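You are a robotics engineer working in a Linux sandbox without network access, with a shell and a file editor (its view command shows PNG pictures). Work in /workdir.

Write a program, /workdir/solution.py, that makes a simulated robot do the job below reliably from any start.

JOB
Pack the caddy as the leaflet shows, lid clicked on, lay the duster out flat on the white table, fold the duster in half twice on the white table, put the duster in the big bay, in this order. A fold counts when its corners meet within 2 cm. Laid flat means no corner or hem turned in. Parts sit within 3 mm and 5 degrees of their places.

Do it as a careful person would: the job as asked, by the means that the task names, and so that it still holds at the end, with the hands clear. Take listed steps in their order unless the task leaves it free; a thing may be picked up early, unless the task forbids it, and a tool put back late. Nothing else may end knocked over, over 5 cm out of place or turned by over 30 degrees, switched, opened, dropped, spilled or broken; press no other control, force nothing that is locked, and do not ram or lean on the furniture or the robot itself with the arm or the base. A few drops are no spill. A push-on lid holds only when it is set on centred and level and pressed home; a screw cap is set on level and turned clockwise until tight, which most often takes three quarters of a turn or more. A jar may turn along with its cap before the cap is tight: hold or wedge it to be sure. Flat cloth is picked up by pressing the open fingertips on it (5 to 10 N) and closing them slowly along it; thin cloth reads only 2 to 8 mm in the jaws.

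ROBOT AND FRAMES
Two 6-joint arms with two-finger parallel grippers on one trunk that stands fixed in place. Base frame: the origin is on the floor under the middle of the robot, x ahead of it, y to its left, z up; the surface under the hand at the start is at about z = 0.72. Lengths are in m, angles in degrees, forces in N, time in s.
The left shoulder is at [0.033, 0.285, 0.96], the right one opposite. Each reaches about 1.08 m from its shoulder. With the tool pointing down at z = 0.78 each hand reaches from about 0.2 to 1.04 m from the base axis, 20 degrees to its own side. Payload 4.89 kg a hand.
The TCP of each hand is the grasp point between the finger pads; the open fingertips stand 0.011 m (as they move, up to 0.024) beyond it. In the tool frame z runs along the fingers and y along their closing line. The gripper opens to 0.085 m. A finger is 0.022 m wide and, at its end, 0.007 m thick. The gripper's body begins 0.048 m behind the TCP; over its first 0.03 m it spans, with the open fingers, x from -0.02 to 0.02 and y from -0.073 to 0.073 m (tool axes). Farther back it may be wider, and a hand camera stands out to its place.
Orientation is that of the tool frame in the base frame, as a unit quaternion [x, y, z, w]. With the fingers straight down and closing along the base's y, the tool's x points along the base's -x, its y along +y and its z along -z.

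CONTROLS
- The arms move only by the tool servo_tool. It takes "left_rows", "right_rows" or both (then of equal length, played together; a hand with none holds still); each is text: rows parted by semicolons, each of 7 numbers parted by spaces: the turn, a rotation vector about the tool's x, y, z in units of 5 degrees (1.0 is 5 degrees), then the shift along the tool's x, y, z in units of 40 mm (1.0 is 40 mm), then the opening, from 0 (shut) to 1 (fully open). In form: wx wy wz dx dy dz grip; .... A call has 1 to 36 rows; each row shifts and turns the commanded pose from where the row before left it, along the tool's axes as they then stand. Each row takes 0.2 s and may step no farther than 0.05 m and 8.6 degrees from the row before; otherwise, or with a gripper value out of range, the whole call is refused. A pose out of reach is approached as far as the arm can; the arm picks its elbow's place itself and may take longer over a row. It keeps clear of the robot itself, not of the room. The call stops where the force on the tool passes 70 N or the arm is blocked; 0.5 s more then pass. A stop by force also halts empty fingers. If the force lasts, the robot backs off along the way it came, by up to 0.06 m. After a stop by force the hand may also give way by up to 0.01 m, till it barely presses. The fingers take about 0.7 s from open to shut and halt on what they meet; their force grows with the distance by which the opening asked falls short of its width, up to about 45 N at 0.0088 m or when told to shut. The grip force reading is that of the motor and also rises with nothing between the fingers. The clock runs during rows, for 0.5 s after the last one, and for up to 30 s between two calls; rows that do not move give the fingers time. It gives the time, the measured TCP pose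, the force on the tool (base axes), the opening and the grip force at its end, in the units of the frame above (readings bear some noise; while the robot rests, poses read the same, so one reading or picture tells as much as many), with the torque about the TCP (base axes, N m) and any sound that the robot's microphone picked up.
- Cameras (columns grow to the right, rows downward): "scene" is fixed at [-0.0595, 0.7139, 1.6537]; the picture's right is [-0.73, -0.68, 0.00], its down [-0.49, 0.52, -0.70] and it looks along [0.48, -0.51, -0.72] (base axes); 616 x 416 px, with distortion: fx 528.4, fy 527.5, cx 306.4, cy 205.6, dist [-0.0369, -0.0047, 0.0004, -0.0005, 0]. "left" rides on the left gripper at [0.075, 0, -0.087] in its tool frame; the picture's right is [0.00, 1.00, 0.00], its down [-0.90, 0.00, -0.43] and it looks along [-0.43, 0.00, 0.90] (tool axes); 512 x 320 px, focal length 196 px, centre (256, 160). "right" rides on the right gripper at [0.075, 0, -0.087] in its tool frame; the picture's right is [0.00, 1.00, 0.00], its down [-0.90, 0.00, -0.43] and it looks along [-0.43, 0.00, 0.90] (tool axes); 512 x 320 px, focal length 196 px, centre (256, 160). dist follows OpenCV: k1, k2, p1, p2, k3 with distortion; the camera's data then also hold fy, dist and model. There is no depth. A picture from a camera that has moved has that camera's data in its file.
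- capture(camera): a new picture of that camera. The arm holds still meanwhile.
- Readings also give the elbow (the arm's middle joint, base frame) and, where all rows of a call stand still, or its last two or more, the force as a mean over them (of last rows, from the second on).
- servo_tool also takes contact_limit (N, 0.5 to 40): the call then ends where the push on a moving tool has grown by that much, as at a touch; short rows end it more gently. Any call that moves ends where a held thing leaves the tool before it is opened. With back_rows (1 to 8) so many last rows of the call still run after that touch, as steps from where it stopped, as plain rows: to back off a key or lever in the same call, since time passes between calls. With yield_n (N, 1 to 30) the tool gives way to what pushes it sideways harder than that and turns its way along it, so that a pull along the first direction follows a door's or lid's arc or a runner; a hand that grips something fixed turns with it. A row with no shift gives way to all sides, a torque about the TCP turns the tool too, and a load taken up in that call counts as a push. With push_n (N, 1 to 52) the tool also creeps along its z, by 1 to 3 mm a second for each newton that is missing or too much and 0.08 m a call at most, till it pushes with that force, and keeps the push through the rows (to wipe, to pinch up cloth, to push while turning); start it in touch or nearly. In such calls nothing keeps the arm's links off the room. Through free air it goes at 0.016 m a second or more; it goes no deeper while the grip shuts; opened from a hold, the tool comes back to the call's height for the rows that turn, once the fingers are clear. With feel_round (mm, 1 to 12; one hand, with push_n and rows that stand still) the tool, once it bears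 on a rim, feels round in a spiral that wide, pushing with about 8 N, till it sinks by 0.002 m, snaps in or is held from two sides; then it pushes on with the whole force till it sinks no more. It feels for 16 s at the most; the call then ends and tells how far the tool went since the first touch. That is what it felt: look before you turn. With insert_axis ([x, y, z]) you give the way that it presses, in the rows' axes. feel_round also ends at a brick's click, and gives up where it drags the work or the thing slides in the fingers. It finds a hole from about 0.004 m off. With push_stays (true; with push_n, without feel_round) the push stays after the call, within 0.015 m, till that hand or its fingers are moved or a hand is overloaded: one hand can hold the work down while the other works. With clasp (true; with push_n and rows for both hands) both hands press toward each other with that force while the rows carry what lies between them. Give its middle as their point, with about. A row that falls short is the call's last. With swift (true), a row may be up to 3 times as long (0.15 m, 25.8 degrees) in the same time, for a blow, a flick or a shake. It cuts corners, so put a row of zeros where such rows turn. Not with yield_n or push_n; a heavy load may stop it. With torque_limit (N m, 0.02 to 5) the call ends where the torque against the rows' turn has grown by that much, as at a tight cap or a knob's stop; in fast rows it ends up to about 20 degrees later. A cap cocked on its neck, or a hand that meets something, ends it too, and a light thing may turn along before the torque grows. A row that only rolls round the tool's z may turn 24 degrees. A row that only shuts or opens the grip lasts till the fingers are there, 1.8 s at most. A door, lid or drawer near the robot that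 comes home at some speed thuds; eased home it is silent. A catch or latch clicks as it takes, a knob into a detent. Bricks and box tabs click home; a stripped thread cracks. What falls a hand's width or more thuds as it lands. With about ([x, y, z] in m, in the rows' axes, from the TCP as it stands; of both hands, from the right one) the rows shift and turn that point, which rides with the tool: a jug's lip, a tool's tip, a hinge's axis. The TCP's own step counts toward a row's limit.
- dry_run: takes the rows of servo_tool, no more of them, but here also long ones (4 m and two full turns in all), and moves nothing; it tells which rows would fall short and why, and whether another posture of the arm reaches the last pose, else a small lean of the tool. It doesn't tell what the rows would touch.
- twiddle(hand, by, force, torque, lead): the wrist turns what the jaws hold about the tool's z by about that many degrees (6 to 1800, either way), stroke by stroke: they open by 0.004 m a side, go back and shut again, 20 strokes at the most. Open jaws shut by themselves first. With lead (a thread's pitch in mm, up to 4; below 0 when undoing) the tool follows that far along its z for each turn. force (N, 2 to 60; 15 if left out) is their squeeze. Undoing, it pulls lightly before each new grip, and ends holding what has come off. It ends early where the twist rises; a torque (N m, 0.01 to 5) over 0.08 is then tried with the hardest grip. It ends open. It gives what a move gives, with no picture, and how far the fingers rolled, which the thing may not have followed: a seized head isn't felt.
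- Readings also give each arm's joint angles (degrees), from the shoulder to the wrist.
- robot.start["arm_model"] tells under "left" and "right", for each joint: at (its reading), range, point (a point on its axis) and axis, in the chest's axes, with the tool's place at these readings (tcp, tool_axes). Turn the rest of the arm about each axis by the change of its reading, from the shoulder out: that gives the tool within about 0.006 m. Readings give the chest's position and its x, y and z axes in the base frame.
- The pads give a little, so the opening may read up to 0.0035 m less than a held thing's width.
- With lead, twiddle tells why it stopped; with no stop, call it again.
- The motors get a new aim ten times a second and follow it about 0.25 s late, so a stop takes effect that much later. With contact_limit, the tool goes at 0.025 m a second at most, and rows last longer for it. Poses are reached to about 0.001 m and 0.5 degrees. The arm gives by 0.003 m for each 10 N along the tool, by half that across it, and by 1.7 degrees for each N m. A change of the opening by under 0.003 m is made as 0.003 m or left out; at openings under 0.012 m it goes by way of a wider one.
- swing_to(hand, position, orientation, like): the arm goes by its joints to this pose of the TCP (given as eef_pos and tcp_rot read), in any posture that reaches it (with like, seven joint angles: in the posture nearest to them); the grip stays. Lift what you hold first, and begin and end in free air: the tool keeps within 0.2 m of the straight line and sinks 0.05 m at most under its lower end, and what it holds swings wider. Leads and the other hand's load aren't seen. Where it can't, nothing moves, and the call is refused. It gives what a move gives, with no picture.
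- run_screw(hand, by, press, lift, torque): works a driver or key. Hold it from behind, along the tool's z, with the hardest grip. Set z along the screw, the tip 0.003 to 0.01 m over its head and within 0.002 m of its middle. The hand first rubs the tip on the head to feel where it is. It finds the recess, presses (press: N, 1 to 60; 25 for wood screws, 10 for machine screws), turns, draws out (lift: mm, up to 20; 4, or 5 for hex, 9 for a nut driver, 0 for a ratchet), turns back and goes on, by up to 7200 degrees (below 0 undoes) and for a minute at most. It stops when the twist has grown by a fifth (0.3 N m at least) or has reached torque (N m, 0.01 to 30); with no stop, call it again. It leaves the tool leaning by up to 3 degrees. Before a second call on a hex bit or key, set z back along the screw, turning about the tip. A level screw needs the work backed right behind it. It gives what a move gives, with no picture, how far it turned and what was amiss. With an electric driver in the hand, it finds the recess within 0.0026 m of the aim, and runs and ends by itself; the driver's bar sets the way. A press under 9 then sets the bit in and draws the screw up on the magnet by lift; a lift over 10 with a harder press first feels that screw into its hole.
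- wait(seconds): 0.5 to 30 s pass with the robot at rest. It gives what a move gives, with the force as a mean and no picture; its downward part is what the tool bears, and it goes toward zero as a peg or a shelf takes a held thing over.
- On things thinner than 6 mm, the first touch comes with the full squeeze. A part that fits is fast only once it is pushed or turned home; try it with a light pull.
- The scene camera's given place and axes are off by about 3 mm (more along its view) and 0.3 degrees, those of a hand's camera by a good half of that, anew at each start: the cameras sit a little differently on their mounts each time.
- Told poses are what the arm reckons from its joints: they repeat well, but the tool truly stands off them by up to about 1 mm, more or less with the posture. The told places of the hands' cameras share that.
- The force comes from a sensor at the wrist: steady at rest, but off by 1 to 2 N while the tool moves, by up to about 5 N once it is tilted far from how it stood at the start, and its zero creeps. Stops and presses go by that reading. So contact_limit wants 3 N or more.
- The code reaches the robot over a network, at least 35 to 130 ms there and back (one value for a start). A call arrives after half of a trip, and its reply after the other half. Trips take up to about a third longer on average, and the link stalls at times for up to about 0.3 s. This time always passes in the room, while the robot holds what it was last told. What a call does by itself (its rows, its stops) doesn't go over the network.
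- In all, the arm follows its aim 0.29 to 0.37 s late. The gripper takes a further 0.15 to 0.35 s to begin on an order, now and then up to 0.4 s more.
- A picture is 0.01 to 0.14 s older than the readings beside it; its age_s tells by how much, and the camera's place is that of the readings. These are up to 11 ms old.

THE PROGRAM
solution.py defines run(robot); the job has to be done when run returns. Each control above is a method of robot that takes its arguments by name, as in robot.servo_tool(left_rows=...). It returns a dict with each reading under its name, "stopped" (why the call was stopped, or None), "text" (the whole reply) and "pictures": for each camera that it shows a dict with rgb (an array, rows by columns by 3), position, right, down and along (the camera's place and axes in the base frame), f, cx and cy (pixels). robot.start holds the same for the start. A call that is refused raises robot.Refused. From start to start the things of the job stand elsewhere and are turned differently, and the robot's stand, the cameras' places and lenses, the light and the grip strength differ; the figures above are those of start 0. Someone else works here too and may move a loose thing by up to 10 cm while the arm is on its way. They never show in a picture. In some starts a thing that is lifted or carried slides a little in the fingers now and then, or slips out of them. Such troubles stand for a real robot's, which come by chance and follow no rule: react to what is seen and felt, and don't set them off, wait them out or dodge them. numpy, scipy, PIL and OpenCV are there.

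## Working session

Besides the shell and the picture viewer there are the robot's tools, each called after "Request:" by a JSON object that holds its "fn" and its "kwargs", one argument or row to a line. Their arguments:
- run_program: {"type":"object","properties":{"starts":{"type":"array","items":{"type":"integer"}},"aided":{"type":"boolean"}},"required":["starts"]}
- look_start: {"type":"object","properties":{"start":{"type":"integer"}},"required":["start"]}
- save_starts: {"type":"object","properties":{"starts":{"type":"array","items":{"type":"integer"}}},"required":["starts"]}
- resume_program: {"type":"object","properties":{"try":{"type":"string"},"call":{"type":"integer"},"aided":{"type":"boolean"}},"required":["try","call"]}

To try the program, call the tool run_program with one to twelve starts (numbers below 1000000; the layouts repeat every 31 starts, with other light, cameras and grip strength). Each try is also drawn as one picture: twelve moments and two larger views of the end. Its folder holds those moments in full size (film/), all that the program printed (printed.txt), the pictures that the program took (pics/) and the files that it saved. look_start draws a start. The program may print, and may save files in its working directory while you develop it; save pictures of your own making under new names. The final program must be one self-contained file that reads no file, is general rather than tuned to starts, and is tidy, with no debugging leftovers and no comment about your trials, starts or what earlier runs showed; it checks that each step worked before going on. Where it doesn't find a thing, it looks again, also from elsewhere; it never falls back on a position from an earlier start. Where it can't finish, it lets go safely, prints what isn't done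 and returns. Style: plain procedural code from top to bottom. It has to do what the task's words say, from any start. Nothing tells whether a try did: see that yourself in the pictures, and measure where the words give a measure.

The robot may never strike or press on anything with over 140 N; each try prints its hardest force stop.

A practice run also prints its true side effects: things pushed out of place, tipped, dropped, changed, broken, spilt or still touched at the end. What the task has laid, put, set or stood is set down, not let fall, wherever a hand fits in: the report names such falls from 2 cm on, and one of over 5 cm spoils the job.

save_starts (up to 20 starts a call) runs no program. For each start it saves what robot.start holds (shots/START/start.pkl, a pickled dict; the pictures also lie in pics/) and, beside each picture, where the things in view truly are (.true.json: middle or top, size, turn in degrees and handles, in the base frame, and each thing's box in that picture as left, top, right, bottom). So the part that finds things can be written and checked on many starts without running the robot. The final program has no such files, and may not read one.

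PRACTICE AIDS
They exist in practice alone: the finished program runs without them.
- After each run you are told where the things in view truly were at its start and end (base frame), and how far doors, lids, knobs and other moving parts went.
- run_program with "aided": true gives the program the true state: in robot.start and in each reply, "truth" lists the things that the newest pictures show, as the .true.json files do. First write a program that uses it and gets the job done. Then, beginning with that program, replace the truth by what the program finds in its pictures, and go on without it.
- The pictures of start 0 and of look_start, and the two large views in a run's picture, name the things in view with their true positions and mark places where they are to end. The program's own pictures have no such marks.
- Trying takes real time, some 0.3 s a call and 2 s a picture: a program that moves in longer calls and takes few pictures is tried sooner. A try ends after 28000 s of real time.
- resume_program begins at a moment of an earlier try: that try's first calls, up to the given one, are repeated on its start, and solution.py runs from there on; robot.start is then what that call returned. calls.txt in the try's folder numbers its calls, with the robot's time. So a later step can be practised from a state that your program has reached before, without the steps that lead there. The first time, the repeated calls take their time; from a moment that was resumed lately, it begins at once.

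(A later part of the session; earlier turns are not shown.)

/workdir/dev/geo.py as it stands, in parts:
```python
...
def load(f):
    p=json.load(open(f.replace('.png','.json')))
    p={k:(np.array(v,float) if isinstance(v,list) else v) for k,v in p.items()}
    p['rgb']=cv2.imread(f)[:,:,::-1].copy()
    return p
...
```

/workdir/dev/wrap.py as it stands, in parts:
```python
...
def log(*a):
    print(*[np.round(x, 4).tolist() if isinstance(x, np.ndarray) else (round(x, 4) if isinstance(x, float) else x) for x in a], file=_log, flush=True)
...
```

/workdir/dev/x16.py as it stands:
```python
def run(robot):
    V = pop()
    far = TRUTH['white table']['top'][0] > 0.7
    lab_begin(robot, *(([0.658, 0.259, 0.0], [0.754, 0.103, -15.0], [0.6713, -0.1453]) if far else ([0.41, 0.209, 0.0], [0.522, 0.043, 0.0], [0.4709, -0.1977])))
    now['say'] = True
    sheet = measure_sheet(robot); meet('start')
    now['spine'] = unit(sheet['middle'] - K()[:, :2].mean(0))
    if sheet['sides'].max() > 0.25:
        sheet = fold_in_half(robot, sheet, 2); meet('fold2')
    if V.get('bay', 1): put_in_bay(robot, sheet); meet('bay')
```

View /workdir/view/a.png

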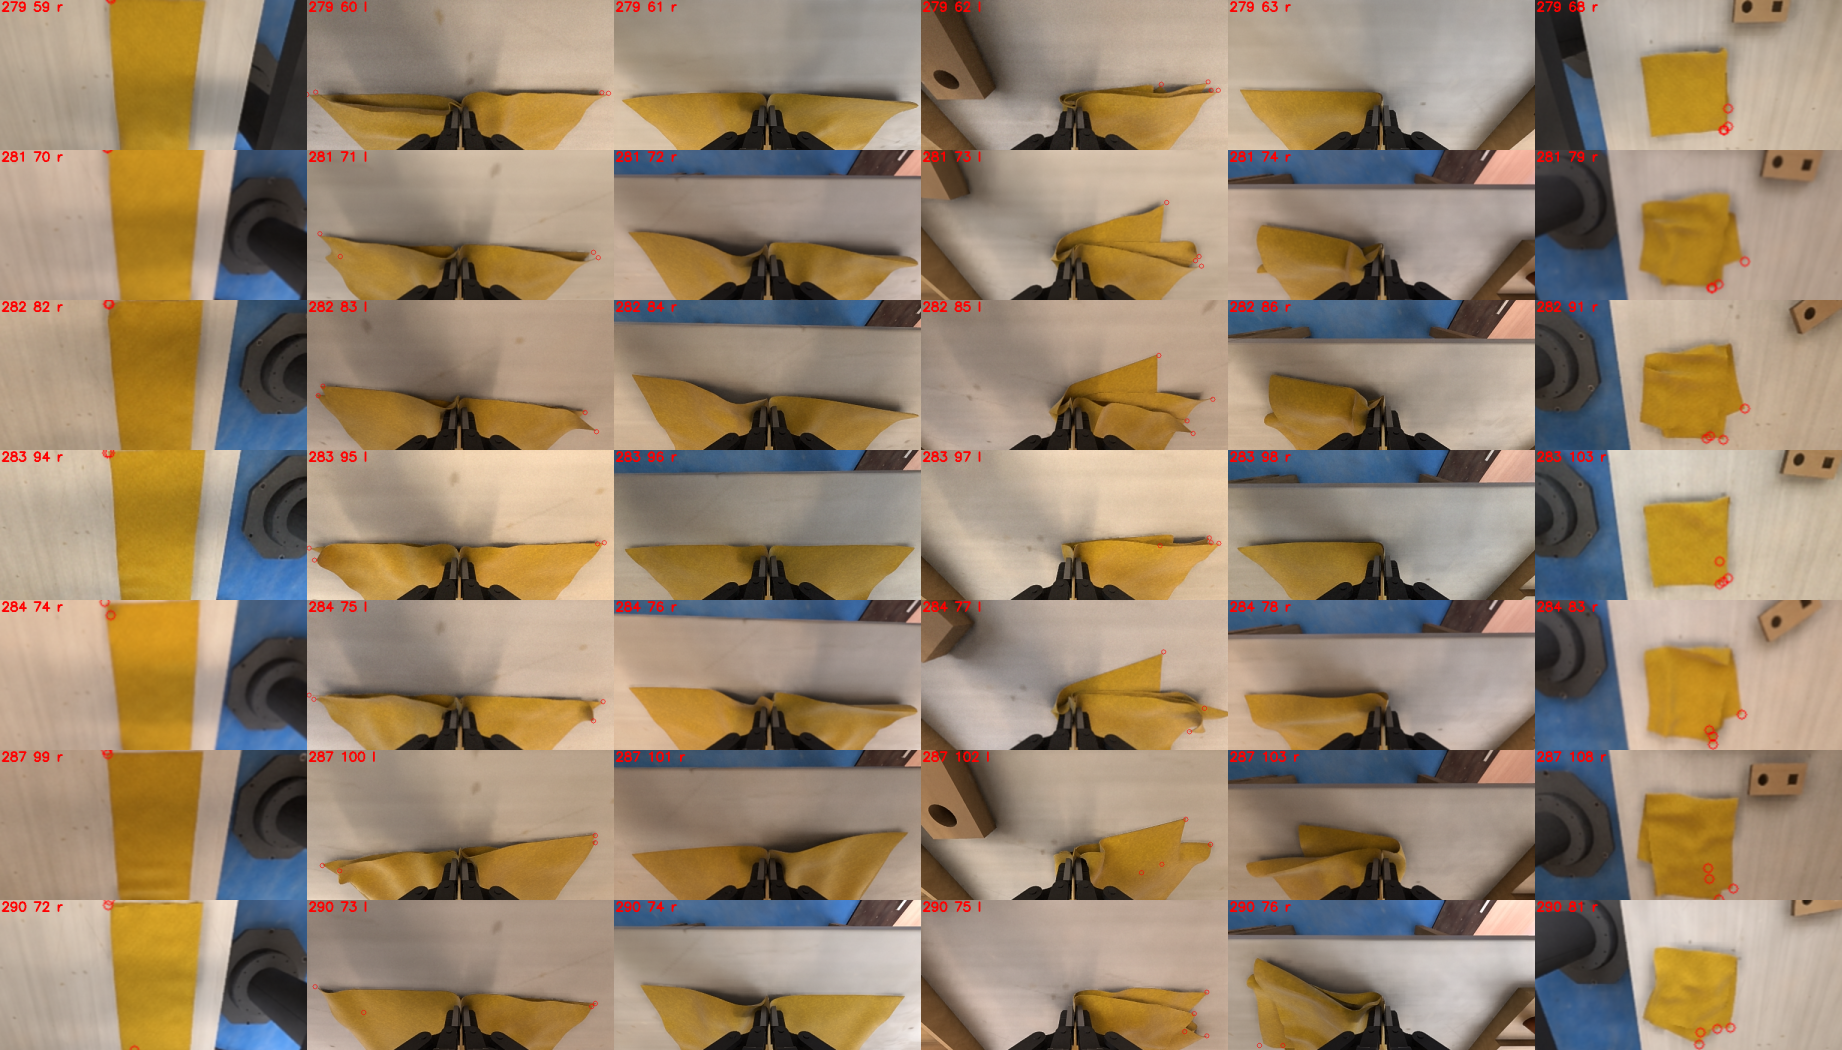

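```bash
cd /workdir/dev; cat > pt.py <<'E'
import sys,re,numpy as np
run=sys.argv[1]
for s in sys.argv[2:]:
    L=open('/workdir/runs/%s_start%s/log.txt'%(run,s)).read().split('\n')
    i=[k for k,l in enumerate(L) if l.startswith('MEET fold1')][0]; k0=None; print('==',s)
    for k in range(i,len(L)):
        l=L[k]
        if l.startswith('HALVES'): break
        if l.startswith('#') and ('press_evenly' in l or 'pinch' in l) and 'capture' not in l:
            K=np.array(eval(re.search(r'\[\[.*\]\]',L[k+1]).group()))
            if k0 is None: o=np.argsort(K[:,1]); k0=K[o]
            if 'press_evenly' in l and 'push_n' not in l: continue
            m=re.search(r' ([LR])\d+\[(\S+) (\S+) (\S+)\|(\S+) (\S+) (\S+)\] F(\[.*?\]) w(\S+)',l)
            sh=L[k+2].split()[4] if L[k+2].startswith('SHARE') else ''
            if 'pinch' in l or not ('press_evenly' in L[k+3] and m[1] in L[k+3][30:] and 'push_n' in L[k+3]): print(m[1],m[2],m[3],m[4],m[6],m[7],m[8],m[9],(K[o]-k0)[:,:2].tolist())
E
python3 pt.py 056 282 287 279; python3 - <<'E'
import json,glob
print(sorted(round([t for t in json.load(open(f)) if t['name']=='white table'][0]['top'][0],2) if isinstance(json.load(open(f)),list) else 0 for f in [sorted(glob.glob('/workdir/shots/%d/pics/*scene.true.json'%i))[0] for i in range(31)]))
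E
```

```text
== 282
L 0.7149 -0.0782 0.7445 -10.1 -0.0 [0.5, 0.1, 11.9] 0.0497 [[0, 0], [0, 0], [0, 0], [0, 0]]
R 0.5905 -0.0772 0.7436 10.7 0.2 [0.2, -0.9, 10.7] 0.0500 [[0, 0], [0, 0], [0, 0], [0, 0]]
L 0.7156 -0.0808 0.7458 -10.1 -0.0 [-0.8, 1.8, 11.6] 0.0418 [[1, 2], [1, 1], [6, -6], [7, -6]]
R 0.5904 -0.0828 0.7457 10.6 0.7 [0.7, 1.9, 13.3] 0.0349 [[-1, 2], [-1, 1], [-2, -6], [-1, -6]]
L 0.7158 -0.0897 0.7474 -10.2 -0.4 [0.0, 0.0, 10.7] 0.0274 [[-1, 2], [-1, 1], [12, -26], [13, -29]]
R 0.5904 -0.0901 0.7468 10.8 0.6 [0.3, 2.5, 12.9] 0.0191 [[-2, 2], [-3, 0], [0, -24], [2, -27]]
L 0.7157 -0.0960 0.7476 -10.0 -0.6 [-0.7, 2.4, 12.8] 0.0119 [[-1, 1], [-2, 0], [9, -37], [11, -39]]
R 0.5906 -0.0997 0.7467 10.7 -0.1 [0.3, 1.8, 12.9] 0.0043 [[-5, -1], [-6, -2], [2, -38], [4, -40]]
L 0.7154 -0.1016 0.7479 -10.1 -1.3 [0.7, 2.3, 12.9] 0.0065 [[-7, -5], [-7, -5], [7, -44], [9, -46]]
L 0.7150 -0.1031 0.7486 -10.8 -0.5 [-1.6, -1.1, 4.3] 0.0032 [[-20, -8], [-21, -7], [13, -62], [5, -48]]
== 287
L 0.6715 -0.0499 0.7432 -10.3 0.2 [-0.3, 0.5, 12.1] 0.0497 [[0, 0], [0, 0], [0, 0], [0, 0]]
R 0.5475 -0.0487 0.7430 10.6 -0.6 [-3.8, -0.3, 11.4] 0.0497 [[0, 0], [0, 0], [0, 0], [0, 0]]
L 0.6715 -0.0528 0.7445 -10.3 0.6 [-1.6, 1.5, 11.5] 0.0416 [[0, 0], [0, 0], [6, -6], [6, -5]]
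R 0.5484 -0.0549 0.7450 10.7 -0.1 [0.0, 2.6, 9.5] 0.0337 [[-2, 0], [-2, 0], [-1, -8], [-1, -7]]
L 0.6718 -0.0594 0.7458 -10.4 0.5 [-1.1, 4.8, 14.6] 0.0259 [[1, 3], [1, 2], [11, -21], [13, -22]]
R 0.5479 -0.0624 0.7464 11.0 -0.5 [-0.3, 3.4, 10.8] 0.0187 [[1, 3], [1, 2], [0, -24], [2, -24]]
L 0.6717 -0.0667 0.7461 -10.6 0.5 [0.0, 4.3, 12.0] 0.0115 [[2, 3], [2, 3], [8, -34], [7, -32]]
R 0.5482 -0.0724 0.7465 10.4 -1.8 [-4.4, 0.6, 17.9] 0.0029 [[7, 2], [7, 2], [-17, -38], [-18, -34]]
L 0.6712 -0.0724 0.7466 -10.4 -0.2 [-1.0, 4.9, 15.2] 0.0023 [[13, 11], [7, -1], [-12, -44], [-13, -41]]
L 0.6710 -0.0741 0.7469 -11.0 -0.5 [-3.4, 0.4, 1.4] 0.0023 [[13, 10], [7, -2], [-13, -48], [-14, -44]]
== 279
L 0.4618 -0.2032 0.7436 -10.9 0.1 [1.9, 2.8, 11.5] 0.0496 [[0, 0], [0, 0], [0, 0], [0, 0]]
R 0.3396 -0.2003 0.7437 11.0 -0.4 [-1.9, -0.3, 14.7] 0.0490 [[0, 0], [0, 0], [1, 0], [0, 0]]
L 0.4616 -0.2064 0.7447 -10.7 0.2 [0.7, 4.2, 12.1] 0.0411 [[1, 1], [1, 2], [8, -10], [8, -9]]
R 0.3389 -0.2071 0.7465 11.0 -0.4 [0.4, 0.5, 2.6] 0.0323 [[-3, 2], [-3, 2], [-1, -10], [0, -10]]
L 0.4621 -0.2139 0.7462 -10.7 -0.1 [1.6, 3.7, 10.0] 0.0255 [[-2, 2], [-2, 2], [12, -25], [12, -22]]
R 0.3388 -0.2144 0.7468 11.1 -0.7 [-1.1, -0.3, 24.3] 0.0184 [[-5, -1], [-5, -1], [1, -25], [2, -22]]
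L 0.4619 -0.2212 0.7465 -11.0 -0.2 [-1.3, 3.3, 15.3] 0.0105 [[2, 2], [1, 1], [10, -42], [7, -29]]
R 0.3393 -0.2237 0.7468 11.2 -1.7 [-5.5, 2.5, 36.4] 0.0024 [[6, 0], [5, -1], [-3, -42], [-8, -30]]
L 0.4613 -0.2267 0.7468 -10.9 -1.2 [0.1, 2.4, 10.9] 0.0020 [[8, 1], [7, 0], [1, -52], [-3, -36]]
L 0.4611 -0.2278 0.7478 -11.5 0.3 [-2.3, 1.4, 1.5] 0.0020 [[8, 1], [7, -1], [3, -52], [-3, -36]]
[0, 0, 0, 0, 0, 0, 0, 0, 0, 0, 0, 0, 0, 0, 0, 0, 0, 0, 0, 0, 0, 0, 0, 0, 0, 0, 0, 0, 0, 0, 0]
```

```bash
cd /workdir; wc -l src/*.py dev/lab.py dev/x4.py dev/x16.py; cat dev/lab.py; cat dev/x4.py; cat dev/build.py
```

```text
   261 src/a_motion.py
   109 src/b_pictures.py
   380 src/c_things.py
   518 src/d_packing.py
    93 src/e_duster_look.py
   616 src/f_duster.py
    46 dev/lab.py
    24 dev/x4.py
    10 dev/x16.py
  2057 total
import os
LIMIT = 1e9; SKEW_OK = 0.009; BRUSH = 0.57; CURL_SIDE = 1; FOLD_GAP = 0.049; PLEAT_STEP = 0.00015; PLEAT_SHARE = 0.55; PLEAT_LATER = 0.7; PLEAT_GAIN = 20; FOLD_GAPS = (0.06, 0.07); FOLD_INSET = 0.022; TWO_HANDS = 1; ACROSS = 0.0; FOLD_PUSH = 12; FOLD_RUN = 0.22; BAY_OVERHANG = 0.01; BAY_SHARE = 0.5; BAY_PUSH = 12; ROUNDS = 11; STROKE_PUSH = 8; STROKE_BACK = 0.034; STROKE_STEP = -0.002; FOLD_SHORT = (-0.013, -0.005); BAY_BITE = 0.06; FOLD_OUT = 0.0; SECOND_INSET = 0.06; SAME_EDGE = 1; PREPRESS = 1; BAY_INSET = 0; PINCH_PUSH = 12; SHARE = 0.35
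def K():
    return np.array(TRUTH['duster']['own_corners'])
def meet(tag, say=True):
    k = K()
    text = '%s %s z%s %s %s' % (tag, sorted(round(length(k[i] - k[j]) * 1000) for i in range(4) for j in range(i)), np.round(k[:, 2] * 1000 - 720).astype(int).tolist(), TRUTH['duster']['lies_open'], TRUTH['duster']['top_z'])
    log('MEET', text)
    if say: print(text)
def lab_begin(robot, caddy, holder, spot):
    begin(robot)
    now['opening'] = {h: FULL_OPEN for h in HANDS}
    for h in HANDS: now['yaw'][h] = where(h)[3]
    now['spot'] = now['duster'] = np.array(spot); now['heap'] = None; now['held'] = []; now['open sides'] = []
    now['packed'] = list(PARTS); note_caddy(np.array(caddy)); now['feet'] = {n: PARTS[n]['rest'] for n in PARTS}; now['places']['holder'] = np.array(holder)
    grid = make_grid(np.array(caddy[:2]) + [-0.195, -0.86], np.array(caddy[:2]) + [0.41, -0.2], 0.005); now['clear'] = (grid, np.ones(grid['shape'], bool))
def pop():
    lines = open('/workdir/dev/queue.txt').read().strip().split('\n')
    open('/workdir/dev/queue.txt', 'w').write('\n'.join(lines[1:]) + '\n')
    print(lines[0]); log('PARAMS', lines[0])
    V = eval('dict(%s)' % lines[0]); globals().update({k: v for k, v in V.items() if k.isupper()})
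    return V
def log_fold(lay, layers):
    k = K(); out = []
    for t, o in list(zip(lay['targets'], lay['targets'][::-1]))[:3 - layers]:
        q = k[np.argsort(np.linalg.norm(k[:, :2] - t, axis=1))[:2 * layers]]; q = q[np.argsort(q[:, 2])]
        side = unit(t - o); d = q[layers:] - q[:layers].mean(0)
        out += [[round(1000 * x) for x in (e[:2] @ lay['way'], e[:2] @ side, e[2])] for e in d]
    log('FOLDERR', layers, out)
def log_sheet(sheet):
    log("SHEET", sheet["area"] / DUSTER_SIDE ** 2, sheet["sides"], sheet["corner gaps"], sheet["hem gaps"], true_skew(sheet), np.round(K()[:, 2] * 1000 - 720))
def no_packing(robot):
    find_parts(robot, ("holder", "cork", "tin", "lid"), find_caddy(robot))
    for n in ('brush', 'stick'): now['places'].pop(n)
def log_measure(sheet, heights):
    k = K(); k = k[[np.argmin(np.linalg.norm(k[:, :2] - c, axis=1)) for c in sheet['corners']]]
    log("SHEET2", sheet["area"] / DUSTER_SIDE ** 2, sheet["sides"], sheet["corner gaps"], 'h', np.round(heights * 1000), 'true', np.round(k[:, 2] * 1000 - 720), np.round((k[:, :2] - sheet['corners']) * 1000))
def log_halves(tag, lay, layers):
    k = K(); hand = next(iter(lay['grips'])); c = np.mean([tips(h) for h in lay['grips']], 0)
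    out = spun(lay['grips'][hand]['out'], where(hand)[3] - lay['poses'][hand][3])
    if tag in ('land', 'end'): out = lay['way']
    if tag == 'pinch': now['k order'] = np.lexsort(((k[:, :2] - c[:2]) @ out, (k[:, :2] - c[:2]) @ leftward(out) * (layers == 1) > 0))
    q = k[now['k order']]
    text = '%s %s' % (tag, ' '.join('(%d %d %d)' % (round((x - c)[:2] @ out * 1000), round((x - c)[:2] @ leftward(out) * 1000), round(x[2] * 1000 - 720)) for x in q))
    log('HALVES', text)
    if now.get('say'): print('  ', text, [width(h) for h in lay['grips']])
def run(robot):
    global ROUNDS, LIMIT, CURL_SIDE
    begin(robot)
    seed = int(robot.start['pictures']['scene']['rgb'].astype(int).sum()); rng = np.random.default_rng(seed)
    ROUNDS = 20; LIMIT = 700; CURL_SIDE = int(rng.choice([-1, 1]))
    log('PARAMS', CURL_SIDE)
    pack_caddy(robot)
    find_work_spot(robot)
    while True:
        try: lay_out_flat(robot)
        except Trouble as t: log('TROUBLE', t)
        sheet = measure_sheet(robot); meet('flat', False)
        if sheet['area'] < 0.1: return
        try:
            squared = square_up(robot, sheet)
            if squared is not sheet: meet('square', False)
            sheet = fold_in_half(robot, squared, 1); meet('fold1', False)
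            sheet = fold_in_half(robot, sheet, 2); meet('fold2', False)
            k = K()
            if now['clock'] > 560 or np.linalg.norm(k[:, None] - k, axis=2).max() < 0.03: break
        except Trouble as t:
            log('TROUBLE', t); drop_everything(robot)
            if now['clock'] > 640: return
    put_in_bay(robot, sheet); meet('bay')
import sys,glob
parts=[a for a in sys.argv[1:] if a!='final']
src=sorted(glob.glob('/workdir/src/*.py'))
s=''.join(open(f).read() for f in src)
if 'final' in sys.argv:
    s=''.join(l for l in s.splitlines(True) if not l.rstrip().endswith('# dev'))
else:
    s+=''.join('\n\n'+open(f).read() for f in parts)+open('/workdir/dev/wrap.py').read()
open('/workdir/solution.py','w').write(s)
compile(s,'solution.py','exec')
```

```bash
cd /workdir; cat src/f_duster.py | head -420
```

```text
# ---------------------------------------------------------------- pinching cloth
# A grip tells where the inner finger pins the cloth ("at"), which way the outer one stands ("out"), how far
# from it ("gap") and how much lower ("step"). The outer finger then ploughs the edge up against the inner one.

BITE = 0.045
INSET = 0.022
LAYER = 0.0009


def edge_grip(edge, out, layers, overhang=0.012, bite=BITE):
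    """A grip on an edge. With an overhang below zero both fingers stand on the cloth and take its top layer only."""
    gap = min(0.08, bite + max(overhang, 0.006))
    return {"at": edge + out * (overhang - gap), "out": out, "gap": gap, "step": LAYER * layers * (overhang > 0)}


def pleat_grip(middle, out, gap):
    """A grip with both fingers on the cloth, wide enough to raise a pleat of all its layers with the ridge at a place."""
    return {"at": middle - out * gap / 2, "out": out, "gap": gap, "step": PLEAT_STEP, "pleat": True}


def jaws_over(p, grip, gap, z=TABLE_Z + 0.008):
    """A hand turned as at p and open by gap over a grip."""
    tilt = np.clip(math.degrees(grip["step"] / (gap + 0.007)), -6, 8)
    return tips_pose(grip["at"] + grip["out"] * gap / 2, z, p[3], p[4:] - grip["out"] * tilt, gap)


def sweep(hand, p, grip, first, last, stride, tilt=0.0):
    """The rows that change the opening while the inner finger stands still. The jaws lag the arm by a row."""
    gaps = np.linspace(first, last, round(abs(last - first) / stride) + 1)
    off = where(hand) - jaws_over(p, grip, first) - np.append(np.zeros(4), grip["out"] * tilt)
    return [(jaws_over(p, grip, lagging) + off, gap) for lagging, gap in zip(gaps, [*gaps[1:], last])]


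def outer_share(hand, grip):
    """How much of a hand's push on the cloth its outer finger bears."""
    push, torque = np.array([force(hand), now[hand + "_torque"]]) - now["unloaded", hand]
    torque -= np.cross(tips(hand) - where(hand)[:3], push)
    share = 0.5 - torque[:2] @ leftward(grip["out"]) / max(push[2], 4.0) / (width(hand) + 0.007)
    log("SHARE", hand, width(hand), grip["step"], share, push)  # dev
    return share


def press_evenly(robot, hand, p, grip):
    """Set the open fingertips down and tilt the hand till both bear. Gives the grip with the step that was felt."""
    gap, start = grip["gap"], jaws_over(p, grip, grip["gap"])
    go(robot, {hand: [raised(start, 0.03), start]}, opening=gap, speed=0.15, rest=1)
    now["unloaded", hand] = np.array([force(hand), now[hand + "_torque"]])
    path = [(start, gap)] * 6
    for _ in range(7):
        play(robot, {hand: path}, push_n=grip.get("push", PINCH_PUSH), push_stays=True)
        lacking = (PLEAT_SHARE if "pleat" in grip else SHARE) - outer_share(hand, grip)
        if abs(lacking) < 0.13:
            break
        tilted = dict(grip, step=grip["step"] + float(np.clip(lacking * 0.0016, -0.001, 0.001)))
        path = [(where(hand) + jaws_over(p, tilted, gap) - jaws_over(p, grip, gap), gap)] * 3
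        grip = grip if "pleat" in grip else tilted
    return grip


def pinch(robot, poses, grips):
    """Shut the jaws of the hands that press on the cloth. Two hands take turns, so that the cloth is not skewed.

    In a pleat the moving finger must bear the more, or it slides over the cloth and the ridge comes to lie off its place."""
    marks = [{"left": [1.0, 0.85, 0.55, 0.25, 0.0], "right": [1.0, 0.7, 0.4, 0.0]}[hand] if len(grips) == 2 or "pleat" in grip else [1.0, 0.0]
             for hand, grip in grips.items()]
    for turn_ in range(4):
        for (hand, grip), shares in zip(grips.items(), marks):
            if turn_ + 1 < len(shares):
                first, last = grip["gap"] * np.array(shares[turn_:turn_ + 2])
                tilt = np.clip((PLEAT_LATER - outer_share(hand, grip)) * first * PLEAT_GAIN, -0.3, 0.5) if turn_ else 0.0
                play(robot, {hand: sweep(hand, poses[hand], grip, first, last, 0.004, tilt)}, push_n=grip.get("push", PINCH_PUSH), push_stays=True)
    move(robot, {hand: tips_pose(grips[hand]["at"], max(TABLE_Z + 0.008, tips(hand)[2] + 0.003), p[3], p[4:], 0.0)
                 for hand, p in poses.items() if hand in grips}, opening=0.0, rest=1)
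    for hand, grip in grips.items(): log("PINCH", hand, grip["gap"], grip["step"], poses[hand][4:], width(hand)); snap(robot, hand)  # dev
    if min(width(hand) for hand in grips) < 0.0008:
        raise Trouble("the pinch did not take")


def spread_out(robot, hand, p, grip, push=8):
    """Undo a pinch that stands on the table: press, and open the jaws along the cloth."""
    play(robot, {hand: [(where(hand), 0.0)] * 5}, push_n=push, push_stays=True)
    play(robot, {hand: sweep(hand, p, grip, 0.0, grip["gap"], 0.005)}, push_n=push)
    go(robot, {hand: leaned_to_reach(hand, raised(where(hand), 0.06))}, 0.03)
    snap(robot, hand)  # dev


def stroke_flat(robot, hand, p, stroke, floor=TABLE_Z):
    """Set one fingertip down to pin the cloth, and open the jaws so that the other strokes it outward."""
    start = jaws_over(p, stroke, 0.013, floor + 0.009)
    go(robot, {hand: [leaned_to_reach(hand, at_height(start, where(hand)[2])), raised(start, 0.025), start]}, opening=0.013, speed=0.15, rest=1)
    play(robot, {hand: [(start, 0.013)] * 5}, push_n=STROKE_PUSH, push_stays=True)
    play(robot, {hand: sweep(hand, p, stroke, 0.013, stroke["gap"], 0.005)}, push_n=STROKE_PUSH)
    go(robot, {hand: leaned_to_reach(hand, raised(where(hand), 0.05))}, 0.03)
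    snap(robot, hand)  # dev


def stroke_over(place, out, gap=0.084):
    """A stroke whose moving finger sets out just behind a place."""
    return {"at": place - out * STROKE_BACK, "out": out, "gap": gap, "step": STROKE_STEP}


def stroke_with_either(robot, stroke):
    """Make a stroke with the hand that can best do it, the other out of its way. Tells whether one could."""
    options = []
    for hand in HANDS:
        for yaw in wrap(heading(stroke["out"]) - 90, 180) + np.array([-180, 0, 180]):
            p = level_pose(hand, stroke["at"], TABLE_Z + 0.008, yaw, 0.0, (0.0, 0.0), stroke["out"] * 0.05)
            if p is not None and hands_clear({hand: jaws_over(p, stroke, stroke["gap"])}, stroke["gap"]):
                options.append((abs(yaw) / 180 + length(p[4:]) / 20 + length(p[:3] - where(hand)[:3]), hand, p))
    for _, hand, p in sorted(options, key=lambda option: option[0]):
        stations = approach({hand: p})
        if arms_can(robot, stations + [{hand: p}]):
            go(robot, routes_of(stations), 0.02)
            stroke_flat(robot, hand, p, stroke)
            return True
    return False


# ---------------------------------------------------------------- laying cloth
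# A lay takes one grip a hand and carries the cloth along a route till the grips' middle is at a goal.
# Each station of the route gives the share of the way and of the spin, a distance back from there and a height.
# The cloth trails under the outer fingers, so that the pinched edge falls forward when it is let go.

def hanging_route(hang, run):
    top = hang + 0.025
    return [(0.0, 0.0, 0.8 * top), (0.34, 0.34 * run, top), (0.67, 0.67 * run, top), (1.0, run, top), (1.0, 0.65 * run, 0.75 * top)]


def stroke_way(lay, hand):
    out = spun(lay["grips"][hand]["out"], lay["spin"])
    return out * math.copysign(1.0, out @ lay["way"])


def lay_poses(lay, share=1.0, back=0.0, height=0.008):
    """The hands' poses at a station; near the floor their fingertips are level, and a pose out of reach is None."""
    middle, poses = lay["middle"] + (lay["goal"] - lay["middle"]) * share - lay["way"] * back, {}
    for hand, offset in lay["offsets"].items():
        offset = spun(offset, lay["spin"] * share)
        spot, lean = (middle + offset, lay["floor"] + height, lay["poses"][hand][3] + lay["spin"] * share), -unit(offset) * lay["apart"]
        if height < 0.02:
            poses[hand] = level_pose(hand, *spot, 0.0, lean, stroke_way(lay, hand) * 0.025)
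        else:
            p = tips_pose(*spot, leaned_to_reach(hand, tips_pose(*spot, lean, 0.0))[4:], 0.0)
            poses[hand] = p if reachable(hand, p) else None
    return poses


def stations_of(lay):
    """The poses at all the stations of a lay, or None if any is out of reach."""
    stations = [lay_poses(lay, *station) for station in lay["route"] + [(1.0, 0.014, 0.016), (1.0, 0.0, 0.008)]]
    return stations if all(p is not None for station in stations for p in station.values()) else None


def span_of(lay):
    return 2 * max(map(length, lay["offsets"].values()))


def with_span(lay, span):
    return dict(lay, offsets={hand: unit(offset) * span / 2 for hand, offset in lay["offsets"].items()})


def slackened(lay, by):
    """The lay with the hands a little nearer to each other, if they can reach that."""
    slack = with_span(lay, max(0.0, span_of(lay) - by))
    return slack if stations_of(slack) else lay


def on_clear_table(places):
    return grid_sample(*now["clear"], places).min() > 0.5


def hands_clear(poses, gap, beside=()):
    """Whether hands at these poses are clear of the things on the table and of each other."""
    balls = [gripper_balls(p, gap) for p in poses.values()]
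    if len(balls) == 2:
        (left, left_radii), (right, right_radii) = balls
        if (np.linalg.norm(left[:, None] - right, axis=2) - left_radii[:, None] - right_radii).min() < 0.012:
            return False
    return all(clearance(*hand, beside) > 0.006 for hand in balls)


def plan_lay(grips, spin, way, goal, route, **details):
    """Plan a lay that turns the cloth by spin and ends going along way. Gives None where the arms cannot do it."""
    middle = np.mean([grip["at"] for grip in grips.values()], axis=0)
    offsets = {hand: grip["at"] - middle for hand, grip in grips.items()}
    lay = {"grips": grips, "middle": middle, "offsets": offsets, "spin": wrap(spin), "way": way, "goal": goal, "route": route,
           "floor": TABLE_Z, "into": (), "apart": 0.0, "stroke": 0.084, "poses": {}, "cost": 0.0, **details}
    if len(grips) == 2:
        line = wrap(heading(offsets["left"]) - 90)
        if abs(line) > 110 or abs(line + lay["spin"]) > 110:
            return None
        lay["apart"], lay["cost"] = float(np.interp(span_of(lay), [0.07, 0.14, 0.22], [17, 8, 0])), abs(line) / 90
    for hand, grip in grips.items():
        options = []
        for yaw in wrap(heading(grip["out"]) - 90, 180) + np.array([-180, 0, 180]):
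            start = level_pose(hand, grip["at"], TABLE_Z + 0.008, yaw, 0.0, -unit(offsets[hand]) * lay["apart"], grip["out"] * grip["gap"] * 0.6)
            end = None if start is None else lay_poses(dict(lay, poses={hand: start}, offsets={hand: offsets[hand]}))[hand]
            if end is not None and toward(yaw) @ offsets[hand] <= max(0.0, span_of(lay) - 0.1):
                options.append((max(abs(yaw), abs(end[3])) / 180 + (length(start[4:]) + length(end[4:])) / 25, start))
        if not options or not on_clear_table([grip["at"], grip["at"] + grip["out"] * (grip["gap"] + 0.006)]):
            return None
        cost, lay["poses"][hand] = min(options, key=lambda option: option[0])
        lay["cost"] += cost
    stations = stations_of(lay)
    opened = {hand: jaws_over(p, grips[hand], grips[hand]["gap"]) for hand, p in lay["poses"].items()}
    if stations and hands_clear(opened, BITE + 0.02) and all(hands_clear(station, 0.03, lay["into"]) for station in stations):
        return lay
    return None


def routes_of(stations):
    return {hand: [station[hand] for station in stations] for hand in stations[0]}


def approach(poses):
    """The stations that bring the hands over these poses; an idle hand goes to rest."""
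    return [{hand: leaned_to_reach(hand, at_height(where(hand), max(0.92, where(hand)[2]))) for hand in HANDS},
            {hand: leaned_to_reach(hand, at_height(poses[hand], 0.92)) if hand in poses else rest_pose(hand) for hand in HANDS},
            {hand: raised(poses[hand], 0.05) if hand in poses else rest_pose(hand) for hand in HANDS}]


def arms_can(robot, stations):
    """Ask the robot whether its arms get through these stations."""
    rows = {}
    for hand in HANDS:
        route = [station.get(hand, rest_pose(hand)) for station in stations]
        route = [where(hand)] + [p for a, b in zip(route, route[1:]) for p in (a, (a + b) / 2)] + route[-1:]
        rows[hand + "_rows"] = ";".join(row_text(a, b, 0.04) for a, b in zip(route, route[1:]))
    try:
        return "fall short" not in robot.dry_run(**rows)["text"]
    except robot.Refused:
        return False


def take_hold(robot, lays):
    """Pinch the cloth for the cheapest of these lays that the arms can do, and give that lay."""
    lays = sorted((lay for lay in lays if lay), key=lambda lay: lay["cost"])
    lay = next((lay for lay in lays[:14] if arms_can(robot, approach(lay["poses"]) + [lay["poses"]] + stations_of(lay))), None)
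    if lay is None:
        raise Trouble("the duster is out of reach")
    log_lay(lay)  # dev
    now["opening"].update({hand: grip["gap"] for hand, grip in lay["grips"].items()})
    go(robot, routes_of(approach(lay["poses"])), 0.02)
    together = all("pleat" in grip for grip in lay["grips"].values())
    for hands in [list(lay["grips"])] if together else [[hand] for hand in lay["grips"]]:
        pinch(robot, lay["poses"], {hand: press_evenly(robot, hand, lay["poses"][hand], lay["grips"][hand]) for hand in hands})
    return lay


def carry_through(robot, stations, speed=0.15, within=0.04):
    go(robot, routes_of(stations), within, speed=speed, rest=2)
    if min(width(hand) for hand in stations[0]) < 0.0005:
        raise Trouble("the duster slipped")


def let_go(robot, lay):
    """Open the jaws forward, lift them off, and stroke each pinched edge flat."""
    ends = {hand: where(hand) for hand in lay["grips"]}
    places = {hand: {"at": tips(hand)[:2], "out": stroke_way(lay, hand), "step": 0.0} for hand in ends}
    for hand in ends: snap(robot, hand)  # dev
    play(robot, {hand: sweep(hand, p, places[hand], 0.0, 0.04, 0.008) for hand, p in ends.items()})
    go(robot, {hand: leaned_to_reach(hand, raised(where(hand), 0.05)) for hand in ends}, 0.03)
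    for hand in ends: snap(robot, hand)  # dev
    for hand, place in places.items():
        if 0 < span_of(lay) < 0.25:
            go(robot, {other: leaned_to_reach(other, shifted(raised(p, 0.06), unit((p - ends[hand])[:2]) * 0.1)) for other, p in ends.items()}, 0.03)
        stroke_flat(robot, hand, ends[hand], stroke_over(place["at"], place["out"], lay["stroke"]), lay["floor"])


def drop_everything(robot):
    """Put down whatever cloth is held, and lift the hands."""
    holding = [hand for hand in HANDS if 0.0005 < width(hand) and now["opening"][hand] < 0.001]
    if any(tips(hand)[2] > TABLE_Z + 0.04 for hand in holding):
        way = now["spot"] + [0.12, 0.0] - np.mean([tips(hand)[:2] for hand in holding], axis=0)
        routes = {hand: [where(hand), leaned_to_reach(hand, shifted(where(hand), way))] if hand in holding else
                  [leaned_to_reach(hand, at_height(where(hand), max(0.92, where(hand)[2]))), rest_pose(hand)] for hand in HANDS}
        move(robot, routes, speed=0.15)
        move(robot, {hand: where(hand) + [-0.22, 0, min(0.0, TABLE_Z + 0.018 - tips(hand)[2]), 0, 0, 0] for hand in holding}, speed=0.15)
        now["duster"] = now["spot"]
    set_jaws(robot, HANDS, 0.06, 2)
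    move(robot, {hand: leaned_to_reach(hand, at_height(where(hand), max(0.86, where(hand)[2]))) for hand in HANDS})


# ---------------------------------------------------------------- laying the duster out

def overhead(robot, spot, height=0.5, yaw=0.0, slant=0.0):
    routes = {"left": rest_pose("left"), "right": viewpoint("right", spot, height, yaw, slant)}
    go(robot, {hand: [leaned_to_reach(hand, at_height(where(hand), max(where(hand)[2], 0.92))), p] for hand, p in routes.items()},
       0.03, opening=FULL_OPEN, rest=2)
    return snap(robot, "right")


def find_work_spot(robot):
    """Note where the white table is clear, and the middle of a clear stretch that is as near to both arms as can be."""
    caddy = now["places"]["caddy"][:2]
    grid = make_grid(caddy + [-0.45, -1.0], caddy + [0.55, -0.13], 0.005)
    clear = np.zeros(grid["shape"], bool)
    for ahead in (-0.08, 0.16):
        colour, seen = from_above(overhead(robot, caddy + [ahead, -0.46]), grid, TABLE_Z)
        white = (np.abs(depth_and_hue(colour)[0]) < 0.13) & (colour.mean(-1) > 0.45)
        clear |= seen & (white | ndimage.binary_dilation(yellowness(colour) > 0.5, iterations=3))
    clear = ndimage.binary_fill_holes(clear) & ~ndimage.binary_opening(~clear, iterations=2)
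    now["heap"], now["clear"] = None, (grid, clear)
    for room in ((84, 88), (80, 80), (72, 72)):
        spots = grid_places(grid)[ndimage.minimum_filter(clear, room, mode="constant")]
        if len(spots):
            now["spot"] = now["duster"] = spots[np.argmin(np.linalg.norm(spots - [0.47, 0.1], axis=1))]
            log("SPOT", now["spot"], now["spot"] - TRUTH.get("white table", {"top": [0, 0]})["top"][:2], room)  # dev
            return
    raise Trouble("there is no room on the table for the duster")


def shows_whole(view, outline):
    rim = with_height(outline + 0.008 * np.array([unit(point) for point in outline - outline.mean(0)]), CLOTH_Z)
    return sample(view["free"], project(view, rim)).min() > 0.99


def look_at_duster(robot, yaw=0.0, slant=0.0):
    """The duster's outline, seen whole from above if that can be had."""
    outline = None
    for height in (0.49, 0.52, 0.6):
        view = now["view"] = overhead(robot, now["duster"], height, yaw, slant)
        outline = duster_outline([view], now["duster"], 0.45)
        if outline is not None:
            now["duster"] = (outline.min(0) + outline.max(0)) / 2
            if shows_whole(view, outline):
                break
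    if outline is None:
        raise Trouble("the duster is not to be seen")
    return outline


def corner_doubt(corner):
    """Near 0 for a clean corner of the duster; larger where it looks more like the end of a fold."""
    return abs(corner["angle"] - 90) / 20 + corner["blunt"] / 0.004 + corner["crooked"] / 0.002


def outline_grip(outline, near, out, top_only):
    """A grip where a line through `near` along `out` leaves the outline."""
    aside, ahead = np.abs((outline - near) @ leftward(out)), (outline - near) @ out
    edge, farthest = [ahead[(aside < half) & (np.abs(ahead) < 0.07)].max(initial=-0.02) for half in (0.0015, 0.012)]
    return edge_grip(near + out * edge, out, 1, -0.012 if top_only else farthest - edge + 0.01)


def hem_ends(outline, corner, way):
    """From a corner, the point of the outline that is farthest along one of its hems, and how good a line the two make."""
    walk = outline[(corner["index"] + way * np.arange(min(480, len(outline) * 2 // 3))) % len(outline)]
    along = fit_line(walk[4:max(60, int(1000 * corner["hems"][way < 0]))])[1]
    forward, inward = (walk - corner["point"]) @ along, (walk - corner["point"]) @ leftward(along) * way
    worth = np.where(np.hypot(forward, inward) < DUSTER_SIDE + 0.012, forward - np.abs(inward), -1.0)
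    worth += 0.5 * np.minimum.accumulate(np.minimum(0.0, inward + 0.01 + 0.08 * forward))
    best = int(np.argmax(worth))
    return walk[best], float(worth[best])


def opening_lays(outline, top_only):
    """Two-handed lays by a corner and a point as far as can be along one of its hems."""
    lays, corners = [], outline_corners(outline)
    for corner in corners:
        for side in (1, -1):
            end, worth = hem_ends(outline, corner, side)
            along, whole = unit(end - corner["point"]), worth > 0.28
            out = -side * leftward(along)
            if not whole and any(other["angle"] < 110 and length(other["point"] - end) < 0.03 for other in corners):
                end = end - along * 0.03
            cost = corner_doubt(corner) + (DUSTER_SIDE - worth) / 0.05
            again = [any(length(point - held) < 0.085 for held in now["held"]) for point in (end, corner["point"])]
            cost += 1.5 * (2 - sum(again)) if SAME_EDGE and signed_area(outline) > 0.08 else 2.5 * all(again)
            if length(end - corner["point"]) < 0.17 or cost > 11:
                continue
            grips = [outline_grip(outline, point, out, top_only) for point in (corner["point"] + along * INSET, end - along * INSET)]
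            for left, right in (grips, grips[::-1]):
                ahead = -leftward(unit(left["at"] - right["at"]))
                way = np.array([-math.copysign(1.0, ahead @ out), 0.0])
                for shorter in (0.0, 0.04, 0.08, 0.12, 0.16):
                    lay = plan_lay({"left": left, "right": right}, -heading(ahead), way, now["spot"] + way * (DUSTER_SIDE / 2 - BITE),
                                   hanging_route(0.3, 0.44 - shorter), whole=whole)
                    if lay:
                        lays.append(dict(lay, cost=lay["cost"] / 3 + cost + shorter / 0.1))
                        lays[-1]["note"] = (corner_doubt(corner), worth, top_only)  # dev
                        break
    return lays


def dragging_lays(outline, top_only):
    """One-handed lays that draw the duster out by a corner, so that the corner opposite trails free."""
    lays, way = [], np.array([0.0, -1.0])
    for corner in outline_corners(outline):
        grip = outline_grip(outline, corner["point"], corner["out"], top_only)
        for twist in (0, 45, -45, 135, -135, 180):
            lay = plan_lay({"right": grip}, heading(way) - heading(-corner["out"]) + twist, way, now["spot"] + way * 0.22, hanging_route(0.42, 0.44))
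            if lay:
                jutting = length(corner["point"] - outline.mean(0))
                lays.append(dict(lay, cost=lay["cost"] / 2 + corner_doubt(corner) - jutting / 0.05 + abs(twist) / 90))
                lays[-1]["note"] = (corner_doubt(corner), twist, top_only)  # dev
    return lays


def drawn_taut(robot, lay):
    """Part the hands till the hem between them is straight. Gives the lay with the span that leaves it just slack."""
    widest = DUSTER_SIDE - 2 * INSET if lay["whole"] else 0.36
    apart = lay_poses(with_span(lay, widest), *lay["route"][3])
    if widest - span_of(lay) < 0.004 or any(p is None for p in apart.values()):
        return lay
    taut = move(robot, apart, speed=0.014, contact_limit=3)
    span = length((tips("left") - tips("right"))[:2]) - 0.008 * bool(taut)
    log("SPAN", span_of(lay), span, taut)  # dev
    wider = dict(with_span(lay, span), goal=lay["goal"] - [0.0, max(0.0, span - 0.3) / 2])
    return wider if stations_of(wider) else lay


def hang_and_lay(robot, lay):
    lay = slackened(lay, 0.003)
    carry_through(robot, stations_of(lay)[:4], 0.18)
    now["duster"] = now["spot"]
    if len(lay["grips"]) == 2:
        lay = drawn_taut(robot, lay)
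    carry_through(robot, stations_of(lay)[3:4])
```

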